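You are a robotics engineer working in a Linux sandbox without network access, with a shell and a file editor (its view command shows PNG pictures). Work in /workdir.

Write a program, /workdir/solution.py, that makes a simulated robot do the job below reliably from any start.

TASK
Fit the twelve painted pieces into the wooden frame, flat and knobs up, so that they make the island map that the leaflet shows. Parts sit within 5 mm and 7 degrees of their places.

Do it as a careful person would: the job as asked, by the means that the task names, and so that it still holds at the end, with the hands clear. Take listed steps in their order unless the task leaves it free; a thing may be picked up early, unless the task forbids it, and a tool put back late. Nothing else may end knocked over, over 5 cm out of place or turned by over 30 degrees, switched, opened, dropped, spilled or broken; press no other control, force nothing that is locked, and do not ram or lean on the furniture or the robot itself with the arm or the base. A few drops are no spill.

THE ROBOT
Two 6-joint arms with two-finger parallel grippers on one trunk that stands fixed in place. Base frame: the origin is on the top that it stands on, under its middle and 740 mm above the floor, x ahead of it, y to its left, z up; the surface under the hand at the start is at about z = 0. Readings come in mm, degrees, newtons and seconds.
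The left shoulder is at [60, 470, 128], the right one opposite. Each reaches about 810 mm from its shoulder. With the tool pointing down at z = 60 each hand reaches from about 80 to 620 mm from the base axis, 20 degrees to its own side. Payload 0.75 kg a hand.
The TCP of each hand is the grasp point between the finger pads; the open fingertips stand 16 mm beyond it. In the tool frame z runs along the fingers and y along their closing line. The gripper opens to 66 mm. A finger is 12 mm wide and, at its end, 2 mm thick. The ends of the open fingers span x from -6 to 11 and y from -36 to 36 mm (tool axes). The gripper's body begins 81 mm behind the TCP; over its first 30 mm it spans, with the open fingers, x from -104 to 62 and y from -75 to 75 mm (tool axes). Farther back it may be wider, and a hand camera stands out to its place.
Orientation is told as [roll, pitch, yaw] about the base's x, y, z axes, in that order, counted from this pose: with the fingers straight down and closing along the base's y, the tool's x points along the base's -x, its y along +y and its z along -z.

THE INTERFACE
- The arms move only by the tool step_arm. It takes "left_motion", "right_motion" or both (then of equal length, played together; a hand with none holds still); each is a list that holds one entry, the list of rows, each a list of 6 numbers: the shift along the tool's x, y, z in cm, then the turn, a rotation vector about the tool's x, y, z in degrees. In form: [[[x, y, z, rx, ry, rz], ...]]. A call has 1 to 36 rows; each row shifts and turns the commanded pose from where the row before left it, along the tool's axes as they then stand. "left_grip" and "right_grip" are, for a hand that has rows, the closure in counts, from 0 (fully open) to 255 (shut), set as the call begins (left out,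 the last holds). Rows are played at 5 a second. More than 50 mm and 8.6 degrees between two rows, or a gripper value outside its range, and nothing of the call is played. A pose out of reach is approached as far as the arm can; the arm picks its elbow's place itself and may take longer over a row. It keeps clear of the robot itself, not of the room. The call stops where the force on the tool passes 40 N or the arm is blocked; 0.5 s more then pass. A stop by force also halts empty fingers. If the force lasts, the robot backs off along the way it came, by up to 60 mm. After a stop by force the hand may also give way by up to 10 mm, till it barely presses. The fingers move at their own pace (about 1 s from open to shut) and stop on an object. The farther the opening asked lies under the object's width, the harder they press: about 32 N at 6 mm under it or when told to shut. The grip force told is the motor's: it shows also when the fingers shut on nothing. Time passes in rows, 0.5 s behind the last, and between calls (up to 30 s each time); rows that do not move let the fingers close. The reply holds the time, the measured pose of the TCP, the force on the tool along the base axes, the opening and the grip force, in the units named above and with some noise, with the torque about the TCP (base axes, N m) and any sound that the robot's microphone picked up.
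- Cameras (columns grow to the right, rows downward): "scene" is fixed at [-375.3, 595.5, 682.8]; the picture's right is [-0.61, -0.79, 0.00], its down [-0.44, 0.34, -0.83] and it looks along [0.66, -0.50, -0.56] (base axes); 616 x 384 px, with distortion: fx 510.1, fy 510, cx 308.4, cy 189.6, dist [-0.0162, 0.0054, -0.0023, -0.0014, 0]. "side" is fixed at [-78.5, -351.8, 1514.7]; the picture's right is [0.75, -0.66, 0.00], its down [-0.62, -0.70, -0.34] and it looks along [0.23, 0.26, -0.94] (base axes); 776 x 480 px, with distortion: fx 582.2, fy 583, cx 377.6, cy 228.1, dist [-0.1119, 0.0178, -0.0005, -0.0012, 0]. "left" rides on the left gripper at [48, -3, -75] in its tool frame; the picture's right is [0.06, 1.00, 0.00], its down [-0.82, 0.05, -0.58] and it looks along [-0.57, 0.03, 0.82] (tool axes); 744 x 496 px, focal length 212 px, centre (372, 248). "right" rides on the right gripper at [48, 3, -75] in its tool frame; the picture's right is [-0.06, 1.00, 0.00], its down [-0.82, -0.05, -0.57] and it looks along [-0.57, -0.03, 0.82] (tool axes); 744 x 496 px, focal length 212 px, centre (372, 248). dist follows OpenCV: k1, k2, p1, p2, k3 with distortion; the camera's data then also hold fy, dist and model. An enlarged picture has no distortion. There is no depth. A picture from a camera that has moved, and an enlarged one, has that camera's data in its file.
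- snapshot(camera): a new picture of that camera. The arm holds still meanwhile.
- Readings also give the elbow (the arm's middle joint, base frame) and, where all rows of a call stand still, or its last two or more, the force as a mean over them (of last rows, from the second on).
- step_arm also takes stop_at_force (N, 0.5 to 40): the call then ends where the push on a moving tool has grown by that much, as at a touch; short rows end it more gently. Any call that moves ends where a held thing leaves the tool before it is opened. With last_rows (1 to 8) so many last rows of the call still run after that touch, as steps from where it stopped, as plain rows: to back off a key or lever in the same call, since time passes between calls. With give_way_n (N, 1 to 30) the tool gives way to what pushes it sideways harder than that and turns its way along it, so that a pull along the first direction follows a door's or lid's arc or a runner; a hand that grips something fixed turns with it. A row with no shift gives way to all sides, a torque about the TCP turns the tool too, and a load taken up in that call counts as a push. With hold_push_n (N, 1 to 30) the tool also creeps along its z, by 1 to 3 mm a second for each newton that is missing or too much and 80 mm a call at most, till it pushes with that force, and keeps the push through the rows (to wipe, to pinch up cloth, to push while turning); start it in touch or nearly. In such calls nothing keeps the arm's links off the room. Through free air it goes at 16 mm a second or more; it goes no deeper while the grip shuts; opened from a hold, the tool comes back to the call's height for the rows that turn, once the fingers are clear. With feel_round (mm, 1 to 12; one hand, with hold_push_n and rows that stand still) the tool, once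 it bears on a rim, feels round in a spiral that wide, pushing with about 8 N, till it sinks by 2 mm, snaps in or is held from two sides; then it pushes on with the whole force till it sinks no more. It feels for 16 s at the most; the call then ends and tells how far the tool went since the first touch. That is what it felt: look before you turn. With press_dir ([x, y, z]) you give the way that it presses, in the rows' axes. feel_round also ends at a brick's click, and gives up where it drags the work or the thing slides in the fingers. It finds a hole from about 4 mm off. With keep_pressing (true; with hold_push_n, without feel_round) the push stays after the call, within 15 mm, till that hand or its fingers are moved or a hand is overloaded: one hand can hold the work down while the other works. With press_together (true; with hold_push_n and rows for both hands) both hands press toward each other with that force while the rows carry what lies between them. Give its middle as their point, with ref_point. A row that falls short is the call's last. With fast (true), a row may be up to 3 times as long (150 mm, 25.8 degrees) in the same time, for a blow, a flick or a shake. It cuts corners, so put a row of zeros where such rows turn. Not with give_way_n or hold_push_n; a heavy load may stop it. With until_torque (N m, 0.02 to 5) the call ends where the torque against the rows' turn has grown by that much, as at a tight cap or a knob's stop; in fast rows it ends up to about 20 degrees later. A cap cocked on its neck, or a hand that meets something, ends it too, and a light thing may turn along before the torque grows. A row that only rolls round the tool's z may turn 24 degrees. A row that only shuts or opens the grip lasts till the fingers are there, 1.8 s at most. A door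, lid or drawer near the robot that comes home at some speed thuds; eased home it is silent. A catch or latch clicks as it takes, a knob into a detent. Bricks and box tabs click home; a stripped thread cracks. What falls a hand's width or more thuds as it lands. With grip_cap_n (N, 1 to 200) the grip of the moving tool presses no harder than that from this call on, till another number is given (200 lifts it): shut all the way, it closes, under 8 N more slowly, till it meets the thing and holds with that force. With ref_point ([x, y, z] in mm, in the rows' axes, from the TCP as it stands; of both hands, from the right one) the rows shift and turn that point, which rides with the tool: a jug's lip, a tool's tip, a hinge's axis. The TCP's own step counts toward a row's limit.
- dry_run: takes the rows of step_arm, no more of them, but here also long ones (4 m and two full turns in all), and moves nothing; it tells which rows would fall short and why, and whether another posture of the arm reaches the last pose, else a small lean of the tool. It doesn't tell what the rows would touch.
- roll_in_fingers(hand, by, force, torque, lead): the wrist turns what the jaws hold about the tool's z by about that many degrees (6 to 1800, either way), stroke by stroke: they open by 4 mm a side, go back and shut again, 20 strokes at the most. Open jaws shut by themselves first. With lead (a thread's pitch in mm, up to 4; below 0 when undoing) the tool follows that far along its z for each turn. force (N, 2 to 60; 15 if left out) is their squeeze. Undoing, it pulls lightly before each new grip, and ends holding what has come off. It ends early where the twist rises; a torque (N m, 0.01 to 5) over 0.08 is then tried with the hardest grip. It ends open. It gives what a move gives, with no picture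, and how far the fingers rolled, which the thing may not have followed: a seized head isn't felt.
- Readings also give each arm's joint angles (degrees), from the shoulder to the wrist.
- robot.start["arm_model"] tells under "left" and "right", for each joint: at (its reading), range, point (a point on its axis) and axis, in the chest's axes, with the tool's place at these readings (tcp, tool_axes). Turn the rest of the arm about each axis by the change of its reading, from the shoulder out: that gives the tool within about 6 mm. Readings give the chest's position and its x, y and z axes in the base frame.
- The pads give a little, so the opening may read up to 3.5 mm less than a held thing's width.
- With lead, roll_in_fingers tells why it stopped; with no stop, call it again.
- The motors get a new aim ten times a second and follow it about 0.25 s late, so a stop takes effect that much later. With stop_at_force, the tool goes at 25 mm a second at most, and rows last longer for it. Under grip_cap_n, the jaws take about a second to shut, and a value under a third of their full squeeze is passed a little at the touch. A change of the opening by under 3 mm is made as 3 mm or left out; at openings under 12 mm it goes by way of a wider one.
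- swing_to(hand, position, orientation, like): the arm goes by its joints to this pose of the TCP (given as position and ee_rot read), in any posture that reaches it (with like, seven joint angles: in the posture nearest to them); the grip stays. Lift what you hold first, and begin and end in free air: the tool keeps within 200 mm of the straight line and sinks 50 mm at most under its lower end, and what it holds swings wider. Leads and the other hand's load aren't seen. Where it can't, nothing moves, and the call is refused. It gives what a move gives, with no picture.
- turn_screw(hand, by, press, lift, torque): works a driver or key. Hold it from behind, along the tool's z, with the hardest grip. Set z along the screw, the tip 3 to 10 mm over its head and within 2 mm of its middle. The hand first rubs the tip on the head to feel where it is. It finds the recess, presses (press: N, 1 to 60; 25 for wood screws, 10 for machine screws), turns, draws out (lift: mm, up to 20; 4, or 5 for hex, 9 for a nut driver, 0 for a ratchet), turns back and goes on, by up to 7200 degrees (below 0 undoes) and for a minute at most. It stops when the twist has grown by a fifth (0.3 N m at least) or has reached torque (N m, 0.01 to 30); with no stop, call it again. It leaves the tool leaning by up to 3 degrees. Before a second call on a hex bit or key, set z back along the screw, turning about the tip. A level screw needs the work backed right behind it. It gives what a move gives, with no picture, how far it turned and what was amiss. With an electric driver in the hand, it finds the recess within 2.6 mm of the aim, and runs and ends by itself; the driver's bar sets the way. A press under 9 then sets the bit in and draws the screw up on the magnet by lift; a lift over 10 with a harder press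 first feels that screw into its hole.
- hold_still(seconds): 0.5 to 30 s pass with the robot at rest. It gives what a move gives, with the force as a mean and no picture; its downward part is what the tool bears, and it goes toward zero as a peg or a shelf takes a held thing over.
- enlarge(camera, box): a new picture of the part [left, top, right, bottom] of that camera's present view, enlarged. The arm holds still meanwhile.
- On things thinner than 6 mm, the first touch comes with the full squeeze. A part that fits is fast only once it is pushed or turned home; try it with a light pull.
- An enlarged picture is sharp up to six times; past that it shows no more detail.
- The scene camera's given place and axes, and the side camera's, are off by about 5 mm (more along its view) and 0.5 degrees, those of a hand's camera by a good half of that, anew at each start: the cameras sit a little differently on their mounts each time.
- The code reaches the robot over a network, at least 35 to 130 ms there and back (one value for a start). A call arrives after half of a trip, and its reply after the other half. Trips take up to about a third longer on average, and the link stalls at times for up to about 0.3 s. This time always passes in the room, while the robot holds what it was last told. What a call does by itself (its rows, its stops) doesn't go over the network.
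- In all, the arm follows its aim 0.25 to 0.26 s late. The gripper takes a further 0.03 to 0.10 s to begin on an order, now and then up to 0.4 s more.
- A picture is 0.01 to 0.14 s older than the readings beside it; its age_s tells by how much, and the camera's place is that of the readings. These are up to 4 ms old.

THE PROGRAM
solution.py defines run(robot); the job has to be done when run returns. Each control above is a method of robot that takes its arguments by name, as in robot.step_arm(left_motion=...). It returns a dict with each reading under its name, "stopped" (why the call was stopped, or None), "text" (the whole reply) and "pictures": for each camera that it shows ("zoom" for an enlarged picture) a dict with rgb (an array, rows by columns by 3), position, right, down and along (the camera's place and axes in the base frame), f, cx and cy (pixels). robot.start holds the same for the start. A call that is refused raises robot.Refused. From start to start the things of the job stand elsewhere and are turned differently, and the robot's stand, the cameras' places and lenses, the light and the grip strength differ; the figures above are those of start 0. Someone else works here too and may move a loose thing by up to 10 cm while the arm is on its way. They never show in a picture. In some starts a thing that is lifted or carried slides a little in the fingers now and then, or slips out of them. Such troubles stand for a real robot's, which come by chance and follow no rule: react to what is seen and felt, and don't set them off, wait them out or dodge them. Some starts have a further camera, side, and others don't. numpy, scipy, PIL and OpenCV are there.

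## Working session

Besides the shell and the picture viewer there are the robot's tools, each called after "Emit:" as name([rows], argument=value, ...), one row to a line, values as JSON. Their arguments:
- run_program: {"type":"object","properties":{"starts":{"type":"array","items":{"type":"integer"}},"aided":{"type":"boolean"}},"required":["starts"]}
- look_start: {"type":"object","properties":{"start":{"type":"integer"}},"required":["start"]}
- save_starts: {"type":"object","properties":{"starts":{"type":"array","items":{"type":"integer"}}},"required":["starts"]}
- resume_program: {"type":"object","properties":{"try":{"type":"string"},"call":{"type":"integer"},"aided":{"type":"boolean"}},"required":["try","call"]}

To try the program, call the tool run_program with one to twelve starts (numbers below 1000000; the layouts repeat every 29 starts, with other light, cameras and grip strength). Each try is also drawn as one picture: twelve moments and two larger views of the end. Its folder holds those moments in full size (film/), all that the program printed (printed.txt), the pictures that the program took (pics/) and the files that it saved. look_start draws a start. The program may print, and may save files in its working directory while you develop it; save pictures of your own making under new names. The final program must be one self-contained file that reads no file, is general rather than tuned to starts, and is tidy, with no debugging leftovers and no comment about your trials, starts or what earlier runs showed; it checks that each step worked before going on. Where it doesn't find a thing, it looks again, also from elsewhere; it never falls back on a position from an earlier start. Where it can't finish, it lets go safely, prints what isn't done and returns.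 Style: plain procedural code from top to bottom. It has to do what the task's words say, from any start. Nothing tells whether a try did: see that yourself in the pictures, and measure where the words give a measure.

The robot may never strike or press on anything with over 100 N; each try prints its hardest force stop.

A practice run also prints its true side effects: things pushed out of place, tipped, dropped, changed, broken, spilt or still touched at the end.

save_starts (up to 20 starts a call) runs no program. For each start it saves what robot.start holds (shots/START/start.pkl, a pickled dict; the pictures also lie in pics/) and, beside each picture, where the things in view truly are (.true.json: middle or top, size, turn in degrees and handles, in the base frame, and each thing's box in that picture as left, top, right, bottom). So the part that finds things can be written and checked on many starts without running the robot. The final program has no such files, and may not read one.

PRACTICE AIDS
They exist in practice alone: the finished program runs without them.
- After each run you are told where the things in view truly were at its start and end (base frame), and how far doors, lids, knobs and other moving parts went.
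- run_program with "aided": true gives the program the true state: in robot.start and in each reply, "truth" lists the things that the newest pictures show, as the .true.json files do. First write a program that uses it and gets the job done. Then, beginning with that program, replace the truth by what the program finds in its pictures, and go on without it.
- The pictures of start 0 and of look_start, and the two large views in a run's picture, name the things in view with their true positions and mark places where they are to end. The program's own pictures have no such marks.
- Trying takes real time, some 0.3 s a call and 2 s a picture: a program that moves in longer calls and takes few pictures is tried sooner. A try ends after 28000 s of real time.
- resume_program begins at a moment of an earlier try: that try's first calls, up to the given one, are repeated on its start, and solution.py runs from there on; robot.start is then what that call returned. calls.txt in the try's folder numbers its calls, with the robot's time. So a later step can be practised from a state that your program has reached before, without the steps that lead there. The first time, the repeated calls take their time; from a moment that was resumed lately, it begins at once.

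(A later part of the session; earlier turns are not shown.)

```bash
cd /workdir && ls dev && cat dev/a_head.py && cat dev/b_arm.py
```

```text
a_head.py
an2.py
an4.py
an5.py
an6.py
b_arm.py
ba1.py
ba2.py
ba3.py
build.py
c_see.py
clean.py
cmap.py
col.py
d_find.py
e_job.py
ed.py
exp1.py
exp2.py
fr1.py
geo.py
joints.py
leaf.py
lf2.py
lib0.py
loose.py
mont.py
mosaic.npy
mosaic.py
obs1.pkl
obs2.pkl
obs3.pkl
ov.py
ovl.py
paint.txt
paint2.txt
replay.py
seeds.npy
seeds2.npy
show.py
slides.py
stats.py
tail.py
tips.py
trays.py
truth.py
vis0.py
voro.py
"""Fit the twelve pieces of the island map into their wooden frame.

The hand cameras find the frame, the leaflet and the pieces. Each piece is taken by its knob,
measured in the fingers, lowered into its gap and slid against its neighbours, row by row as
the leaflet shows.

Lengths are in mm, angles in degrees, and poses are 4 x 4 matrices. The frame's axes run along
the map (x to its right, y to its top) from the middle of its underside. A piece has the same
axes, from the point of its underside below the knob.
"""
from itertools import product
from types import SimpleNamespace

import cv2
import numpy as np
from numpy.linalg import inv, norm
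from scipy.ndimage import gaussian_filter1d
from scipy.optimize import least_squares
from scipy.spatial.transform import Rotation

# The leaflet's map, one letter to CELL mm, and each letter's colour as log(R/G) and log(B/G)
# against the table top.
CELL = 3.0
MAP = """
@MAP@
""".split()
PAINT = {
    "~": (-0.56, 0.34), "-": (-0.35, 0.22), "o": (-0.57, 0.54),    # sea, shallows, lake
    ".": (0.04, -0.24), ",": (-0.20, -0.65), "=": (0.13, -0.62),   # sand, grass, field
    "^": (-0.53, -0.24), "A": (0.11, 0.04), "*": (-0.05, 0.13),    # forest, rock, white
    "r": (0.86, -0.28), "p": (0.36, 0.59),                         # red, purple
}
# The map is cut midway between these points, one to a piece: far row first, left to right.
SEEDS = np.array([
    (-84.16, 58.04), (-32.93, 46.94), (21.02, 62.95), (79.98, 51.95),
    (-88.15, 1.97), (-28.92, -5.98), (36.00, 12.99), (88.06, -8.95),
    (-74.14, -55.05), (-17.94, -62.09), (30.97, -40.10), (82.03, -63.09),
])
MAP_HALF = np.array([108.0, 81.0])
WOOD_INSET, PAINT_INSET = 0.42, 0.75      # of a piece's body and of its paint from the cut
THICKNESS = 8.0
FRAME_HALF = np.array([124.5, 97.5])
RIM_WIDTH, RIM_TOP, FLOOR = 16.0, 23.0, 16.0
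WALL_BEHIND_FRAME = 390.0
LEAFLET_HALF_WIDTH, LEAFLET_HEIGHT, LEAFLET_LEAN = 210.0, 265.0, 30.0
LEAFLET_MAPS = ((133.5, 69.0, 0.49, 0.49), (-5.0, 77.0, 0.49, 0.42))   # middle and scale

SHOULDER = np.array([60.0, 470.0, 128.0])
UPPER_ARM, FOREARM, HAND = 305.9, 300.0, 200.0
REACH = 596.0
# Joints: azimuth, upper arm's rise, elbow's bend, forearm's roll, wrist's pitch, tool's spin.
JOINT_RANGE = np.array([(-165, 11, 0, -100, 12, -168), (165, 175, 160, 100, 122, 168)])
# How far a joint's command has to lead it, going down and going up, to overcome its friction.
FRICTION = np.array([(-0.25, -0.5, -0.6, -0.3, -0.3, -0.3), (0.25, 1.25, 0.65, 0.3, 0.3, 0.3)])
FINGERTIP = np.array([8.0, 33.7, 16.0])   # the open finger's corner that its camera sees
HAND_BOXES = (
    ((-22, 22), (-75, 75), (-111, -81)),    # rail
    ((-18, 18), (-50, 50), (-81, -60)),     # roots of the fingers
    ((22, 64), (-14, 14), (-95, -68)),      # camera
    ((-104, -22), (-28, 28), (-111, -81)),  # bracket
    ((-130, -50), (-28, 28), (-155, -105)),
    ((-40, 35), (-35, 35), (-200, -111)),   # wrist
)
WIDE, AJAR, SHUT = 0, 125, 255            # grip counts
MARGIN = 10.0                             # kept between the arm and anything tall
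CARRY_HEIGHT = 60.0                       # of a carried piece's underside
HOVER, ENTRY, DIP = 13.0, 7.5, 3.5        # of a piece over the floor: above, at and in its gap
MOST_TROUBLES = 6
RELAY_COST = 6.0                          # of a change of hands, against awkward postures
PACKING = 0.011                           # the places shrink by this much toward the top left


class Trouble(Exception):
    """A step did not work out as it should."""


# ---------------------------------------------------------------- poses

def pose(turn, place):
    result = np.eye(4)
    result[:3, :3], result[:3, 3] = turn, place
    return result


def shift(x=0.0, y=0.0, z=0.0):
    return pose(np.eye(3), (x, y, z))


def turned(axes, angles):
    return pose(Rotation.from_euler(axes, angles, degrees=True).as_matrix(), 0)


def planar(x, y, yaw, z=0.0):
    return shift(x, y, z) @ turned("Z", yaw)


def twist(change):
    """The pose that a shift and a rotation vector make."""
    return pose(Rotation.from_rotvec(change[3:], degrees=True).as_matrix(), change[:3])


def untwist(frame):
    return np.r_[frame[:3, 3], Rotation.from_matrix(frame[:3, :3]).as_rotvec(degrees=True)]


def apply(frame, points):
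    return np.asarray(points) @ frame[:3, :3].T + frame[:3, 3]


def heading(frame):
    return np.degrees(np.arctan2(frame[1, 0] - frame[0, 1], frame[0, 0] + frame[1, 1]))


def tilt(frame):
    return np.degrees(np.arccos(min(1.0, frame[2, 2])))


def levelled(frame, z):
    return planar(frame[0, 3], frame[1, 3], heading(frame), z)


def downward(yaw, pitch=0.0):
    """The tool pointing down; a positive pitch swings the fingers away from the camera's side."""
    return turned("ZY", (yaw, 180 - pitch))


def raised(points, z):
    return np.concatenate([points, np.full(points.shape[:-1] + (1,), z)], axis=-1)


# ---------------------------------------------------------------- shapes of the puzzle

def rectangle(half):
    return np.array([(-1, -1), (1, -1), (1, 1), (-1, 1)]) * half


def cut_normal(index, other):
    across = SEEDS[other] - SEEDS[index]
    return across / norm(across)


def cell_outline(index, inset):
    """The corners of one piece on the map, counter-clockwise."""
    corners = rectangle(MAP_HALF - inset)
    for other in set(range(len(SEEDS))) - {index}:
        beyond = (corners - (SEEDS[index] + SEEDS[other]) / 2) @ cut_normal(index, other) + inset
        kept = []
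        for a, b, at_a, at_b in zip(corners, np.roll(corners, -1, 0), beyond, np.roll(beyond, -1)):
            if at_a <= 0:
                kept.append(a)
            if at_a * at_b < 0:
                kept.append(a + (b - a) * at_a / (at_a - at_b))
        corners = np.array(kept)
    return corners


def side_normals(corners):
    sides = np.roll(corners, -1, axis=-2) - corners
    return sides[..., ::-1] * (1, -1) / norm(sides, axis=-1, keepdims=True)


def outside_by(corners, points):
    """How far points lie outside a convex outline; negative inside it."""
    return ((points[..., None, :] - corners) * side_normals(corners)).sum(-1).max(-1)


def separation(first, second):
    """The gap between two convex outlines, negative if they overlap; either may be a stack."""
    def beyond(corners, points):
        offsets = points[..., :, None, :] - corners[..., None, :, :]
        return (offsets * side_normals(corners)[..., None, :, :]).sum(-1).min(-2).max(-1)
    return np.maximum(beyond(first, second), beyond(second, first))


def laid_out(corners, places):
    """An outline as seen from above at a pose, or at each of a stack of poses."""
    return corners @ np.swapaxes(places[..., :2, :2], -1, -2) + places[..., None, :2, 3]


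def outline_points(corners, end_gap):
    """Points 1 mm apart along an outline, short of its corners, and their outward normals."""
    points, normals = [], []
    for a, b, normal in zip(corners, np.roll(corners, -1, 0), side_normals(corners)):
        for along in np.arange(end_gap, norm(b - a) - end_gap):
            points.append(a + (b - a) * along / norm(b - a))
            normals.append(normal)
    return np.array(points), np.array(normals)


def letters_at(points):
    cells = ((points * (1, -1) + MAP_HALF) // CELL).astype(int)
    cells = np.clip(cells, 0, (len(MAP[0]) - 1, len(MAP) - 1))
    return np.array([list(row) for row in MAP])[cells[..., 1], cells[..., 0]]


def paint_at(points):
    letters = letters_at(points)
    colours = np.zeros(letters.shape + (3,))
    for letter, colour in PAINT.items():
        colours[letters == letter, :2] = colour
    return colours


def grid(xs, ys):
    return np.stack(np.meshgrid(xs, ys), axis=-1)


def centred_grid(half_x, half_y):
    return grid(*(CELL * np.arange(-(half // CELL), half // CELL + 1) for half in (half_x, half_y)))


def make_pattern(colours, weights):
    """A kernel whose correlation with colour_layers is 1 less the relative squared error."""
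    weights = weights[..., None]
    kernel = np.concatenate([2 * weights * colours, -weights], axis=-1)
    return (kernel / (weights * colours ** 2).sum()).astype(np.float32)


def piece_pattern(knob, outline, yaw):
    points = centred_grid(48, 48) @ turned("Z", yaw)[:2, :2]
    outside = outside_by(outline, points)
    weights = np.select([norm(points, axis=-1) < 9, outside < 0, outside < 6], [0.0, 1.0, 0.5])
    return make_pattern(paint_at(points + knob) * (outside < 0)[..., None], weights)


def frame_pattern(yaw):
    points = centred_grid(165, 165) @ turned("Z", yaw)[:2, :2]
    outside = outside_by(rectangle(FRAME_HALF), points)
    on_rim = (outside < 0) & (outside > -RIM_WIDTH)
    weights = np.select([outside < -RIM_WIDTH, outside < 0, outside < 20], [0.0, 1.0, 0.6])
    return make_pattern(on_rim[..., None] * np.array([0.25, -0.1, -0.2]), weights)


def leaflet_pattern():
    """The leaflet's lowest 135 mm, where it shows the finished map twice."""
    points = centred_grid(LEAFLET_HALF_WIDTH, 66) + (0, 69)
    colours, weights = np.zeros(points.shape[:2] + (3,)), np.zeros(points.shape[:2])
    for x, y, *scale in LEAFLET_MAPS:
        on_map = (points - (x, y)) / scale
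        outside = outside_by(rectangle(MAP_HALF), on_map)
        colours[outside < RIM_WIDTH], weights[outside < RIM_WIDTH] = (0.4, 0.0, -0.2), 1
        colours[outside < 0] = 0.8 * paint_at(on_map[outside < 0]) + (0, 0.08, 0)
    return make_pattern(colours, weights)


def make_marks(points, z, normals, contrasts, skyline=False):
    """Marks are points on a body's level edges, one to a row. The columns hold the point, the
    edge's normal, the mix of colours that falls along the normal, and whether the edge counts
    only while the wall below it is out of sight."""
    contrasts = np.broadcast_to(contrasts, (len(points), 3))
    contrasts = contrasts / norm(contrasts, axis=1, keepdims=True)
    return np.c_[raised(points, z), raised(normals, 0), contrasts, np.full(len(points), skyline)]


def moved_marks(frame, marks):
    return np.c_[apply(frame, marks[:, :3]), marks[:, 3:6] @ frame[:3, :3].T, marks[:, 6:]]


def rim_marks():
    outer, outward = outline_points(rectangle(FRAME_HALF), 4)
    inner, into_rim = outline_points(rectangle(FRAME_HALF - RIM_WIDTH), 6)
    return make_marks(np.r_[outer, inner], RIM_TOP, np.r_[outward, -into_rim], (0.4, -1, 0), True)


def make_piece(index):
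    cut = cell_outline(index, WOOD_INSET)
    moments = cv2.moments(cut.astype(np.float32))
    knob = np.array([moments["m10"], moments["m01"]]) / moments["m00"]
    points, normals = outline_points(cell_outline(index, PAINT_INSET), 2.5)
    letters = letters_at(points - normals)
    blue, green = np.isin(letters, list("~-o")), np.isin(letters, list(",^="))
    contrasts = np.where(blue[:, None], (-1, 1, 0), (-1, 2, -1))
    return SimpleNamespace(
        index=index, name=f"piece {index % 4 + 1} of row {index // 4 + 1}",
        knob=knob, outline=cut - knob,
        patterns={yaw: piece_pattern(knob, cut - knob, yaw) for yaw in range(0, 360, 8)},
        edge_marks=make_marks(points - knob, THICKNESS, normals, contrasts)[blue | green],
        paint_marks=None,   # edges within the painting, taken from the first close look
        pose=None,          # where it was last seen lying loose
        seat=None,          # its pose in the frame, once it is fitted
        last_near=None,     # where to look for it first when it is lost
        failed_grasps=[],
    )


def all_marks(piece):
    if piece.paint_marks is None:
        return piece.edge_marks
    return np.r_[piece.edge_marks, piece.paint_marks]


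# ---------------------------------------------------------------- the arm's geometry

def forward(arm, joints):
    azimuth, rise, bend, roll, pitch, spin = joints
    return (shift(*arm.shoulder) @ turned("ZY", (azimuth, -rise)) @ shift(UPPER_ARM)
            @ turned("Y", bend) @ shift(FOREARM) @ turned("XYX", (roll, pitch, spin))
            @ shift(HAND) @ turned("Y", 90))


def inverse(arm, tool):
    x, y, z = apply(tool, (0, 0, -HAND)) - arm.shoulder
    cosine = (x * x + y * y + z * z - UPPER_ARM ** 2 - FOREARM ** 2) / (2 * UPPER_ARM * FOREARM)
    bend = np.arccos(np.clip(cosine, -1, 1))
    rise = np.arctan2(z, np.hypot(x, y)) + np.arctan2(
        FOREARM * np.sin(bend), UPPER_ARM + FOREARM * np.cos(bend))
    azimuth, rise, bend = np.degrees([np.arctan2(y, x), rise, bend])
    wrist = turned("ZY", (azimuth, bend - rise)).T @ tool @ turned("Y", -90)
    return np.r_[azimuth, rise, bend, Rotation.from_matrix(wrist[:3, :3]).as_euler("XYX", True)]


def tool_pose(arm, joints=None):
    """Where the tool truly is when the joints read so; by default, now."""
    joints = arm.joints if joints is None else joints
    return shift(*arm.base_error) @ forward(arm, joints + arm.joint_error)


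def joints_for(arm, tool):
    return inverse(arm, shift(*-arm.base_error) @ tool) - arm.joint_error


def read_tool(reply, side):
    turn = turned("xyz", reply[side + "_ee_rot"]) @ downward(0)
    return shift(*reply[side + "_position"]) @ turn


def camera_pose(shot):
    axes = np.column_stack([shot["right"], shot["down"], shot["along"]])
    return pose(Rotation.from_matrix(axes).as_matrix(), shot["position"])


def make_arm(start, side, sign):
    tool, shot = read_tool(start, side), start["pictures"][side]
    arm = SimpleNamespace(
        side=side, sign=sign, shoulder=SHOULDER * (1, sign, 1),
        command=tool, halted=True,               # while halted, the command is only roughly known
        lead=FRICTION.copy(),
        joint_error=np.zeros(6), base_error=np.zeros(3),
        mount=inv(tool) @ camera_pose(shot),     # the camera's pose in the tool's axes
        tint=np.ones(3),                         # the table's colour in this camera
        sightings=[], fingertips=None,           # what its calibration rests on
        piece=None, hold=None,                   # what it holds, and its pose in the tool's axes
    )
    arm.given_mount = arm.mount
    take_reading(arm, start)
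    return arm


def box_points(box):
    spans = (np.linspace(low, high, int((high - low) // 30) + 2) for low, high in box)
    return list(product(*spans))


HAND_POINTS = np.concatenate([box_points(box) for box in HAND_BOXES])


def leaflet_distance(job, points):
    x, y, z = apply(inv(job.leaflet), points).T
    lean = np.radians(LEAFLET_LEAN)
    faces = np.array([np.abs(x) - LEAFLET_HALF_WIDTH, z * np.sin(lean) - y * np.cos(lean)])
    return np.maximum(norm(np.maximum(faces, 0), axis=0), z - LEAFLET_HEIGHT)


def clearance(job, arm, tool):
    """How far the arm keeps from tall things, itself and its limits; MARGIN is enough."""
    joints, wrist = joints_for(arm, tool), apply(tool, (0, 0, -HAND))
    to_limits = min(REACH - norm(wrist - arm.shoulder),
                    np.min([joints - JOINT_RANGE[0], JOINT_RANGE[1] - joints]))
    upper_arm = apply(turned("ZY", (joints[0], -joints[1])), (1, 0, 0))
    hand = apply(tool, HAND_POINTS)
    forearm = np.linspace(wrist, arm.shoulder + UPPER_ARM * upper_arm, 8)
    points = np.vstack([hand, forearm, apply(tool, (0, 0, 20))])
    radii = np.r_[np.zeros(len(hand)), np.full(len(forearm), 45), 38]
    x, y, z = points.T
    near = hand - arm.shoulder
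    gaps = [np.hypot(x, y) - np.where(z < 70, 45, 28) - radii,        # the pole
            job.wall - x - radii,
            hand[:, 2] - 35,                                          # knobs on the table
            np.maximum(norm(near[:, :2], axis=1) - 90, near[:, 2] - 10),   # the arm's own base
            np.maximum(norm(near[:, :2], axis=1) - 62, near[:, 2] - 40),
            norm(np.cross(near, upper_arm), axis=1) - 45]
    if job.leaflet is not None:
        gaps.append(leaflet_distance(job, points) - radii)
    return min(MARGIN + to_limits, *(gap.min() for gap in gaps))


def straight_path(arm, start, end):
    """Poses from start to end along a line; the tool turns the way that its joint allows."""
    ends = []
    for tool in (start, end):
        joints = joints_for(arm, tool)
        yaw = joints[0] - joints[5]
        ends.append(np.r_[tool[:3, 3], untwist(tool @ downward(yaw).T)[3:], yaw])
    change = ends[1] - ends[0]
    count = int(max(norm(change[:3]) / 25, norm(change[3:]) / 6)) + 1
    return [shift(*at[:3]) @ twist(np.r_[0, 0, 0, at[3:6]]) @ downward(at[6])
            for at in np.linspace(*ends, count + 1)[1:]]


def route(job, arm, start, end):
    """A clear path between two poses in free air: straight, or by way of open ground."""
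    margin = min(MARGIN, clearance(job, arm, start), clearance(job, arm, end)) - 3
    height = max(start[2, 3], end[2, 3])
    hubs = [np.array([x, y * arm.sign, height]) for x, y in
            ((200, 150), (260, 260), (340, 380), (460, 420), (140, 230), (300, 60))]
    known = {}

    def leg(a, b):
        key = (a.tobytes(), b.tobytes())
        if key not in known:
            path = straight_path(arm, a, b)
            clear = all(clearance(job, arm, tool) >= margin for tool in path[:-1])
            known[key] = path if clear else None
        return known[key]

    def length(stops):
        return sum(norm(a[:3, 3] - b[:3, 3]) + 30 for a, b in zip(stops, stops[1:]))

    firsts = [[]] + [[pose(start[:3, :3], hub)] for hub in hubs]
    lasts = [[]] + [[pose(end[:3, :3], hub)] for hub in hubs]
    for stops in sorted(([start, *a, *b, end] for a in firsts for b in lasts), key=length):
        if all(leg(a, b) for a, b in zip(stops, stops[1:])):
            return [tool for a, b in zip(stops, stops[1:]) for tool in leg(a, b)]
    raise Trouble(f"no clear way for the {arm.side} arm")


# ---------------------------------------------------------------- moving

def take_reading(arm, reply):
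    arm.joints = inverse(arm, read_tool(reply, arm.side))
    arm.gap, arm.posture = reply[arm.side + "_finger_gap"], reply[arm.side + "_joint angles"]


def take_command(job, arm):
    """Command the pose at which the tool stands, so that rows count from a known pose."""
    arm.command = forward(arm, arm.joints)
    angles = Rotation.from_matrix((arm.command @ downward(0).T)[:3, :3]).as_euler("xyz", True)
    take_reading(arm, job.robot.swing_to(
        hand=arm.side, position=arm.command[:3, 3].tolist(), orientation=angles.tolist(),
        like=list(arm.posture)))
    arm.halted = False


def play(job, arm, commands, grip=None):
    """Send commanded poses as rows, splitting those that are too long."""
    rows = []
    for command in commands:
        change = untwist(inv(arm.command) @ command)
        for left in range(int(max(norm(change[:3]) / 48, norm(change[3:]) / 8.4)) + 1, 0, -1):
            row = untwist(inv(arm.command) @ command) / left
            arm.command = arm.command @ twist(row)
            rows.append((row / (10, 10, 10, 1, 1, 1)).tolist())
    for first in range(0, len(rows), 36):
        order = {arm.side + "_motion": [rows[first:first + 36]]}
        if grip is not None:
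            order[arm.side + "_grip"] = grip
        reply = job.robot.step_arm(**order)
        take_reading(arm, reply)
        if reply["stopped"]:
            arm.command, arm.halted = read_tool(reply, arm.side), True
            raise Trouble(f"the {arm.side} arm was stopped: {reply['stopped']}")


def rest(job, arm, grip=None):
    play(job, arm, [arm.command], grip)


def drive(job, arm, path, grip=None):
    """Follow a path of joint readings, with each command leading by the joint's friction."""
    steps = np.diff([arm.joints, *path], axis=0)
    leads = np.select([steps < 0, steps > 0], list(arm.lead), arm.lead.mean(axis=0))
    play(job, arm, [forward(arm, joints) for joints in path + leads], grip)


def move_straight(job, arm, goal, grip=None):
    path = straight_path(arm, tool_pose(arm), goal)
    drive(job, arm, [joints_for(arm, tool) for tool in path], grip)


def travel(job, arm, goal, grip=None):
    path = route(job, arm, tool_pose(arm), goal)
    drive(job, arm, [joints_for(arm, tool) for tool in path], grip)


def nudge(job, arm, change):
    """A small move of some joints, which also shows how far their commands have to lead."""
    before = arm.joints
    drive(job, arm, [before + change])
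    for joint in np.flatnonzero(change):
        way = np.sign(change[joint])
        short = np.clip(change[joint] - (arm.joints - before)[joint], -0.4, 0.4)
        stuck = (arm.joints - before)[joint] * way < 0.03
        lead = arm.lead[int(way > 0)]
        lead[joint] += 0.6 * short + (0.03 * way if stuck else 0)
    arm.lead = np.clip(arm.lead, FRICTION - 0.7, FRICTION + 0.7)


def miss_of(arm, goal, tool):
    """Shift of the fingertips and turn, in base axes, that would take a tool pose to the goal."""
    return np.r_[apply(goal, (0, 0, 20)) - apply(tool, (0, 0, 20)), untwist(goal @ inv(tool))[3:]]


def jacobian(arm):
    tool = tool_pose(arm)
    return np.column_stack([100 * miss_of(arm, tool_pose(arm, arm.joints + step), tool)
                            for step in np.eye(6) / 100])


def miss_after_sink(arm, goal):
    """What would be left of the miss if the shoulder alone took the tool to the goal's height."""
    miss, slope = miss_of(arm, goal, tool_pose(arm)), jacobian(arm)[:, 1]
    return miss - slope * miss[2] / slope[2]


def lined_up(arm, goal, slack, above):
    miss, height = miss_after_sink(arm, goal), tool_pose(arm)[2, 3] - goal[2, 3]
    return (norm(miss[:2]) < slack and abs(miss[5]) < slack and norm(miss[3:5]) < 0.7 + slack
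            and abs(height - above) < 1.5 + slack)


def settle(job, arm, goal, slack, above, tries=25):
    """Bring the tool to where a sink by the shoulder alone, of about `above`, ends within
    `slack` of the goal. Waist, elbow and spin do the fine work, as they stick the least."""
    for _ in range(tries):
        if lined_up(arm, goal, slack, above):
            break
        slopes, miss = jacobian(arm), miss_after_sink(arm, goal)
        height = goal[2, 3] + above - tool_pose(arm)[2, 3]
        change, working, met = np.zeros(6), [0, 1, 2, 5], [0, 1, 2, 5]
        change[working] = np.linalg.solve(slopes[met][:, working], miss[met])
        if norm((miss - slopes @ change)[3:5]) > 0.9:
            change = np.linalg.solve(slopes, miss)
        change[1] += height / slopes[2, 1]
        effects = np.abs(change) * np.maximum(norm(slopes[:2], axis=0), np.abs(slopes[5]))
        needless = effects < 0.45 * slack
        needless[1] = abs(change[1] * slopes[2, 1]) < 1.2
        nudge(job, arm, np.where(needless, 0, change))


def sink(job, arm, z, slack=0.8):
    """Lower the tool to this height by the shoulder alone; returns how far it stays above."""
    lead = arm.lead.copy()
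    for _ in range(4):
        above = tool_pose(arm)[2, 3] - z
        if above < slack:
            break
        nudge(job, arm, -np.eye(6)[1] * above / jacobian(arm)[2, 1])
    arm.lead = lead
    return tool_pose(arm)[2, 3] - z


def park(job, arm):
    tool = tool_pose(arm)
    goal = shift(310, 440 * arm.sign, 215) @ downward(-10 * arm.sign)
    if norm(goal[:3, 3] - tool[:3, 3]) > 30:
        travel(job, arm, goal)


def turn_to(job, arm):
    """Give this arm the middle of the table."""
    for other in job.arms:
        if other is not arm:
            park(job, other)


def vantage(job, arm, target, distance, yaw, pitches=(0, 15, 30, 45)):
    """The pose nearest to this yaw from which the camera sees the target clear of the fingers."""
    sight = np.array([-0.1, 0, 0.995])
    target_in_tool = arm.mount[:3, 3] + distance * sight
    options = product(range(-180, 180, 15), enumerate(pitches))
    for turn, (_, pitch) in sorted(options, key=lambda o: abs(o[0]) + 40 * o[1][0]):
        tool = shift(*target) @ downward(yaw + turn, pitch) @ shift(*-target_in_tool)
        if tool[2, 3] > 85 and clearance(job, arm, tool) > MARGIN + 8:
            return tool
    return None
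```

```bash
cd /workdir && cat dev/c_see.py && cat dev/d_find.py
```

```text
# ---------------------------------------------------------------- pictures

def project(picture, points):
    local = apply(inv(picture.camera), points)
    return local[..., :2] / np.maximum(local[..., 2:], 1.0) * picture.focal + picture.centre


def blank_out(picture, corners):
    cv2.fillPoly(picture.rgb, [np.round(corners).astype(np.int32)], (np.nan,) * 3)


def take_picture(job, arm, box=None):
    """A picture from the hand, with the table's colour as 1 and the fingers blanked out."""
    if box is None:
        reply = job.robot.snapshot(camera=arm.side)
    else:
        reply = job.robot.enlarge(camera=arm.side, box=[int(edge) for edge in box])
    shot = next(iter(reply["pictures"].values()))
    tool, half = tool_pose(arm), arm.gap / 2
    picture = SimpleNamespace(
        raw=shot["rgb"], rgb=(shot["rgb"] / arm.tint).astype(np.float32), camera=tool @ arm.mount,
        focal=shot["f"], centre=np.array([shot["cx"], shot["cy"]]) - 0.5)
    inner = half - 2 if arm.piece is None else 0
    finger = np.array([(-140, inner), (9.5, inner), (9.5, half + 3), (-18, 2.2 * half + 58),
                       (-18, 3000), (-3000, 3000)])
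    fingers = raised(np.r_[finger, finger[::-1] * (1, -1)], FINGERTIP[2])
    blank_out(picture, project(picture, apply(tool, fingers)))
    return picture


def look(job, arm, close_to=None):
    """The whole view and an enlarged one, of a piece's place or else of the middle."""
    rest(job, arm)
    whole = take_picture(job, arm)
    middle, half = np.array([372, 150]), 110
    if close_to is not None:
        middle = project(whole, close_to[:3, 3])
        half = np.clip(52 * whole.focal / apply(inv(whole.camera), close_to[:3, 3])[2], 42, 110)
    half = np.array([1.5 * half, half])
    middle = np.clip(middle, half, np.array(whole.rgb.shape[1::-1]) - half)
    return [whole, take_picture(job, arm, np.r_[middle - half, middle + half])]


def sample(picture, points):
    """The colours at a two-dimensional array of points; NaN where they are out of sight."""
    return cv2.remap(picture.rgb, project(picture, points).astype(np.float32), None,
                     cv2.INTER_LINEAR, borderValue=(np.nan,) * 3)


def colour_layers(picture, plane, points):
    """Two hues, the shade against the surroundings, and their sum of squares, over a grid."""
    colours = np.mean([sample(picture, apply(plane, raised(points + corner, 0)))
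                       for corner in rectangle(CELL / 4)], axis=0)
    red, green, blue = np.moveaxis(np.log(colours + 0.04), -1, 0)
    seen = np.isfinite(green).astype(np.float32)
    around = cv2.blur(np.nan_to_num(green), (25, 25)) / (cv2.blur(seen, (25, 25)) + 1e-6)
    layers = np.nan_to_num([red - green, blue - green, np.clip(green - around, -0.5, 0.5) / 2])
    return np.dstack([*layers, (layers ** 2).sum(axis=0)]).astype(np.float32)


def best_match(layers, points, patterns):
    """Score and pose on the plane of the best of these patterns, which are keyed by yaw."""
    best = (-np.inf, None)
    for yaw, pattern in patterns.items():
        _, score, _, (column, row) = cv2.minMaxLoc(cv2.matchTemplate(layers, pattern, cv2.TM_CCORR))
        if score > best[0]:
            x, y = points[row + pattern.shape[0] // 2, column + pattern.shape[1] // 2]
            best = (score, planar(x, y, yaw))
    return best


def edge_offsets(picture, marks, body, reach):
    """For each mark: how far along its normal the picture shows the edge, whether the mark is
    in sight, whether an edge was found, and a pixel's size there."""
    points, normals = marks[:, :3], marks[:, 3:6]
    pixel = np.maximum(apply(inv(picture.camera) @ body, points)[:, 2], 1) / picture.focal
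    spacing = np.maximum(reach / 8, pixel / 2)
    steps = spacing[:, None] * np.arange(-11, 12)
    colours = sample(picture, apply(body, points[:, None] + steps[..., None] * normals[:, None]))
    profile = (colours * marks[:, None, 6:9]).sum(-1) / (colours.mean(axis=(1, 2))[:, None] + 0.05)
    eye = apply(inv(body), picture.camera[:3, 3])
    walled = (marks[:, 9] > 0) & (((eye - points) * normals).sum(-1) > 0)
    in_sight = np.isfinite(profile).all(axis=1) & ~walled
    fall = -gaussian_filter1d(np.nan_to_num(profile), 1.5, axis=1, order=1, mode="nearest")
    rows, peak = np.arange(len(marks)), fall[:, 3:-3].argmax(axis=1) + 3
    before, at, after = (fall[rows, peak + step] for step in (-1, 0, 1))
    found = in_sight & (at > 0.012) & (at >= before) & (at >= after)
    between = 0.5 * (before - after) / np.minimum(before - 2 * at + after, -1e-9)
    return steps[rows, peak] + np.clip(between, -1, 1) * spacing, in_sight, found, pixel


def fit(pictures, marks, body, spread, reaches):
    """Refine a body's pose until its marks lie on edges, searching less far in each round.
    `spread` is how far the first guess may be off in each of the body's six freedoms."""
    guess, prior = body, np.diag(1 / np.maximum(spread, 1e-3) ** 2.0)
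    for reach in reaches:
        slopes, offsets, weights, in_sight = [], [], [], 0
        for picture in pictures:
            offset, seen, found, pixel = edge_offsets(picture, marks, body, reach)
            points, normals = marks[found, :3], marks[found, 3:6]
            rays = points - apply(inv(body), picture.camera[:3, 3])
            pulls = normals - np.outer((normals * rays).sum(-1) / rays[:, 2], (0, 0, 1))
            slopes.append(np.c_[pulls, np.radians(np.cross(points, pulls))])
            offsets.append(offset[found])
            weights.append(1 / (0.5 + (2 * pixel[found]) ** 2))
            in_sight += seen.sum()
        slopes, offsets, weights = map(np.concatenate, (slopes, offsets, weights))
        change, drift = np.zeros(6), untwist(inv(guess) @ body)
        for _ in range(6):
            trust = weights / (1 + ((offsets - slopes @ change) / (reach / 3)) ** 2) ** 2
            information = (slopes.T * trust) @ slopes + prior
            change = np.linalg.solve(information, (slopes.T * trust) @ offsets - prior @ drift)
        body = body @ twist(change)
    agreeing = np.sum(np.abs(offsets - slopes @ change) < 0.4)
    return SimpleNamespace(pose=body, covariance=inv(information), count=agreeing,
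                           share=agreeing / max(in_sight, 1))


def learn_paint_marks(picture, piece, body):
    """Marks on the sharp edges within a piece's painting, from a close picture of it."""
    step = 0.25
    points = grid(*[np.arange(-45, 45, step)] * 2)
    colours = sample(picture, apply(body, raised(points, THICKNESS)))
    eye = apply(inv(body), picture.camera[:3, 3])
    knob_top = -eye[:2] * 20 / (eye[2] - 28)
    usable = outside_by(piece.outline, points) < -2.5
    for part in np.linspace(0, 1, 5):
        usable &= norm(points - part * knob_top, axis=-1) > 10.5
    usable &= cv2.erode(np.isfinite(colours[..., 0]).astype(np.uint8), np.ones((15, 15))) > 0
    colours = cv2.GaussianBlur(np.nan_to_num(colours), (0, 0), 1.2)
    slopes = np.stack(np.gradient(colours, axis=(1, 0)), axis=-1)
    slopes /= colours.mean(axis=-1)[..., None, None] + 0.05
    strength = norm(slopes, axis=(2, 3))
    crest = usable & (strength > 0.04) & (strength >= cv2.dilate(strength, np.ones((1, 5)))) | \
        usable & (strength > 0.04) & (strength >= cv2.dilate(strength, np.ones((5, 1))))
    _, spaced = np.unique(np.floor(points[crest]), axis=0, return_index=True)
    contrasts, _, normals = np.linalg.svd(slopes[crest][spaced])
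    marks = make_marks(points[crest][spaced], THICKNESS, normals[:, 0], -contrasts[..., 0])
    offsets, _, found, _ = edge_offsets(picture, marks, body, 0.7)
    marks[:, :3] += offsets[:, None] * marks[:, 3:6]
    return marks[found & (np.abs(offsets) < 0.3)]


# ---------------------------------------------------------------- the frame and the calibration

def measure_tint(job, arm):
    """The table's colour in this camera, from the table below the parked hand."""
    picture = take_picture(job, arm)
    table = raised(grid(np.arange(190, 380, 4), np.arange(200, 520, 4) * arm.sign), 0)
    arm.tint = arm.tint * np.nanmedian(sample(picture, table), axis=(0, 1))


def match_frame(picture):
    points = grid(np.arange(-60, 680, CELL), np.arange(-450, 450, CELL))
    layers = colour_layers(picture, shift(z=RIM_TOP), points)
    return best_match(layers, points, {yaw: frame_pattern(yaw) for yaw in range(-120, -59, 3)})


def sight_frame(pictures, guess):
    """The frame's pose from its rim alone and a rough guess, or None."""
    seen = fit(pictures, rim_marks(), guess, np.array([30, 30, 20, 5, 5, 5]), (14, 9, 5, 2.5, 1.2))
    return seen if seen.share > 0.7 and seen.count > 150 else None


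def find_frame(job, arm):
    """Search the table for the frame; its rough place goes to job.frame."""
    for x, y, distance in ((290, 50, 400), (290, -20, 420), (200, 30, 380), (380, 60, 380)):
        view = vantage(job, arm, (x, y * arm.sign, RIM_TOP), distance, -90 * arm.sign, (15, 30))
        if view is None:
            continue
        travel(job, arm, view, WIDE)
        pictures = look(job, arm)
        seen = sight_frame(pictures, match_frame(pictures[0])[1])
        if seen:
            job.frame = levelled(seen.pose, 0)
            return pictures, seen
    raise Trouble(f"the {arm.side} hand does not see the frame")


def find_fingertips(arm, pictures):
    """The directions in which the camera sees the corners of the open fingers."""
    picture, rays = pictures[0], []
    bright = np.max([cv2.blur(each.raw / arm.tint, (3, 3)).mean(axis=-1) for each in pictures], 0)
    for side in (-1, 1):
        corner = apply(inv(arm.given_mount), FINGERTIP * (1, side, 1))
        half = int(0.11 * picture.focal)
        first = (corner[:2] / corner[2] * picture.focal + picture.centre - half).astype(int)
        window = bright[first[1]:first[1] + 2 * half, first[0]:first[0] + 2 * half]
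        rows, columns = np.nonzero(window < np.percentile(window, (3, 70)).mean())
        tip = np.argmax(-0.83 * rows - 0.55 * side * columns)
        rays.append((first + (columns[tip], rows[tip]) - picture.centre) / picture.focal)
    arm.fingertips = np.array(rays)


def add_sighting(job, arm, picture, seen):
    """Refit both arms' joint offsets and camera mounts to all sightings of the frame."""
    covariance = seen.covariance + np.diag([0.3, 0.3, 0.3, 0.1, 0.1, 0.1]) ** 2
    arm.sightings.append((arm.joints, inv(seen.pose) @ picture.camera,
                          inv(np.linalg.cholesky(covariance))))
    spread = np.repeat([2.5, 2.5, 2.0, 3.5, 0.4], 3)

    def residuals(unknowns):
        job.frame, found = planar(*unknowns[-3:]), []
        for each, errors in zip(job.arms, unknowns[:-3].reshape(2, -1)):
            each.joint_error, each.base_error = errors[:6], errors[6:9]
            each.mount = each.given_mount @ twist(errors[9:])
            found.append(errors / spread)
            for joints, camera, weight in each.sightings:
                frame = tool_pose(each, joints) @ each.mount @ inv(camera)
                found.append(weight @ untwist(inv(frame) @ job.frame))
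            if each.fingertips is not None:
                tips = apply(inv(each.mount), FINGERTIP * [(1, -1, 1), (1, 1, 1)])
                found.append((tips[:, :2] / tips[:, 2:] - each.fingertips).ravel() / 0.004)
        return np.concatenate(found)

    first = np.r_[job.errors, job.frame[:2, 3], heading(job.frame)]
    best = least_squares(residuals, first, loss="soft_l1", f_scale=2, max_nfev=20).x
    job.errors = best[:-3]
    residuals(best)


def calibrate(job, arm):
    """Look at the frame in several postures, to learn where the hand and its camera truly are."""
    turn_to(job, arm)
    pictures, seen = find_frame(job, arm)
    add_sighting(job, arm, pictures[0], seen)
    job.wall, job.leaflet = job.frame[0, 3] + WALL_BEHIND_FRAME, job.frame @ shift(y=115)
    close_ups = [pictures[1]]
    for x, y, distance, yaw in ((60, 0, 250, 0), (85, -55, 170, 120), (85, 55, 160, 200),
                                (20, -60, 190, -110), (10, 60, 170, -40), (70, -50, 150, 40)):
        target = apply(job.frame, (-x * arm.sign, y, RIM_TOP))
        view = vantage(job, arm, target, distance, -yaw * arm.sign)
        if view is None:
            continue
        travel(job, arm, view)
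        pictures = look(job, arm)
        close_ups.append(pictures[1])
        find_fingertips(arm, close_ups)
        seen = sight_frame(pictures, job.frame)
        if seen:
            add_sighting(job, arm, pictures[0], seen)
    if len(arm.sightings) < 4:
        raise Trouble(f"the {arm.side} hand saw too little of the frame")


def find_leaflet(job, arm):
    """Find the leaflet by its pictures of the map, so as to keep clear of it."""
    turn_to(job, arm)
    pattern, points = {0: leaflet_pattern()}, centred_grid(380, 66) + (0, 69)
    for aside, distance in ((30, 330), (110, 380), (-40, 380)):
        target = apply(job.frame, (-aside * arm.sign, 190, 60))
        view = vantage(job, arm, target, distance, heading(job.frame) + 90, (30, 45))
        if view is None:
            continue
        travel(job, arm, view)
        rest(job, arm)
        picture, found = take_picture(job, arm), []
        for behind, yaw in product(range(104, 220, 4), range(-10, 11, 2)):
            foot = job.frame @ planar(0, behind, yaw)
            layers = colour_layers(picture, foot @ turned("X", 90 - LEAFLET_LEAN), points)
            score, place = best_match(layers, points, pattern)
            found.append((score, foot @ shift(place[0, 3])))
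        score, foot = max(found, key=lambda each: each[0])
        if score > 0.25:
            job.leaflet = foot
            return
    raise Trouble("the leaflet is not in sight")


# ---------------------------------------------------------------- finding pieces

def ground_at(job, point):
    """The height at which a piece would lie here."""
    outside = outside_by(rectangle(FRAME_HALF), apply(inv(job.frame), point)[:2])
    return FLOOR if outside < 0 else 0.0


def fit_piece(pictures, piece, guess, spread, reach):
    """A piece's pose from a guess that is within `reach`, or None if the marks do not agree."""
    rough = fit(pictures, piece.edge_marks, guess, spread, (reach, 0.7 * reach, 0.45 * reach))
    seen = fit(pictures, all_marks(piece), rough.pose, spread, (1.6, 1.0, 0.7))
    return seen if seen.share > 0.6 and seen.count > 40 else None


def fit_loose(pictures, piece, guess):
    """The pose of a piece that lies about, flat if the pictures allow it, or None."""
    flat = fit_piece(pictures, piece, guess, np.array([8, 8, 6, 0.5, 0.5, 10]), 6)
    if flat and flat.share > 0.88:
        return flat
    leaning = fit_piece(pictures, piece, guess, np.array([8, 8, 12, 15, 15, 10]), 6)
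    if leaning and leaning.share > (flat.share + 0.05 if flat else 0.75):
        return leaning
    return flat if flat and flat.share > 0.7 else None


def candidates(job, picture, wanted):
    """(score, piece, pose) for the wanted pieces on each patch of paint, the best first."""
    points = grid(np.arange(-170, job.wall + 60, CELL), np.arange(-780, 780, CELL))
    layers = colour_layers(picture, shift(z=THICKNESS), points)
    eye = picture.camera[:3, 3]
    painted = (layers[..., 0] < -0.12) & (layers[..., 3] > 0.1)
    painted &= norm(points - eye[:2], axis=-1) < 1.6 * eye[2]
    patches = cv2.morphologyEx(painted.astype(np.uint8), cv2.MORPH_CLOSE, np.ones((5, 5)))
    found = []
    for left, top, width, height, area in cv2.connectedComponentsWithStats(patches)[2][1:]:
        middle = raised(points[top + height // 2, left + width // 2], THICKNESS)
        if area < 50 or leaflet_distance(job, np.linspace(eye, middle, 30)).min() <= 0:
            continue
        window = np.s_[max(top - 17, 0):top + height + 17, max(left - 17, 0):left + width + 17]
        if min(layers[window].shape[:2]) < 34:
            continue
        for piece in wanted:
            score, place = best_match(layers[window], points[window], piece.patterns)
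            top_middle = raised(place[:2, 3], THICKNESS)
            z = ground_at(job, top_middle)
            x, y, _ = top_middle + (eye - top_middle) * z / (eye[2] - THICKNESS)
            if score > 0.45:
                found.append((score, piece, planar(x, y, heading(place), z)))
    return sorted(found, key=lambda each: -each[0])


def spot_pieces(job, arm):
    """Note where the missing pieces lie that the hand's camera sees from here."""
    rest(job, arm)
    tried = []
    for _, piece, guess in candidates(job, take_picture(job, arm), missing(job)):
        known = [whereabouts(job, other)[:2, 3] for other in job.pieces
                 if other.pose is not None or other.seat is not None]
        if (piece.pose is not None or any(norm(guess[:2, 3] - at) < 14 for at in known)
                or sum(norm(guess[:2, 3] - at) < 30 for at in tried) > 1):
            continue
        tried.append(guess[:2, 3])
        seen = fit_loose(look(job, arm, guess)[1:], piece, guess)
        piece.pose = seen and seen.pose


def whereabouts(job, piece):
    return piece.pose if piece.seat is None else job.frame @ piece.seat


def missing(job):
    return [piece for piece in job.pieces if piece.pose is None and piece.seat is None]


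def survey(job, near=None):
    """Look for the missing pieces: around a place first, then all over the table, and then
    all over it again from other sides."""
    views = [] if near is None else [(near[0], near[1], 280, 0), (near[0], near[1], 240, 90)]
    for sign in (1, -1) if job.arms[0].joints[0] < -30 else (-1, 1):
        views += [(x, y * sign, 320, 0) for x, y in
                  ((150, 60), (40, 260), (175, 320), (315, 340), (455, 360), (590, 390))]
    for sign in (-1, 1):
        views += [(x, y * sign, 300, 90) for x, y in
                  ((480, 560), (240, 560), (480, 420), (230, 380), (480, 280), (150, 220), (260, 70))]
    for x, y, distance, yaw in views:
        if not missing(job):
            return
        arm = job.arms[0] if y > 0 else job.arms[1]
        view = vantage(job, arm, (x, y, 0), distance, -yaw * arm.sign)
        if view is not None:
            turn_to(job, arm)
            travel(job, arm, view, WIDE)
            spot_pieces(job, arm)
```

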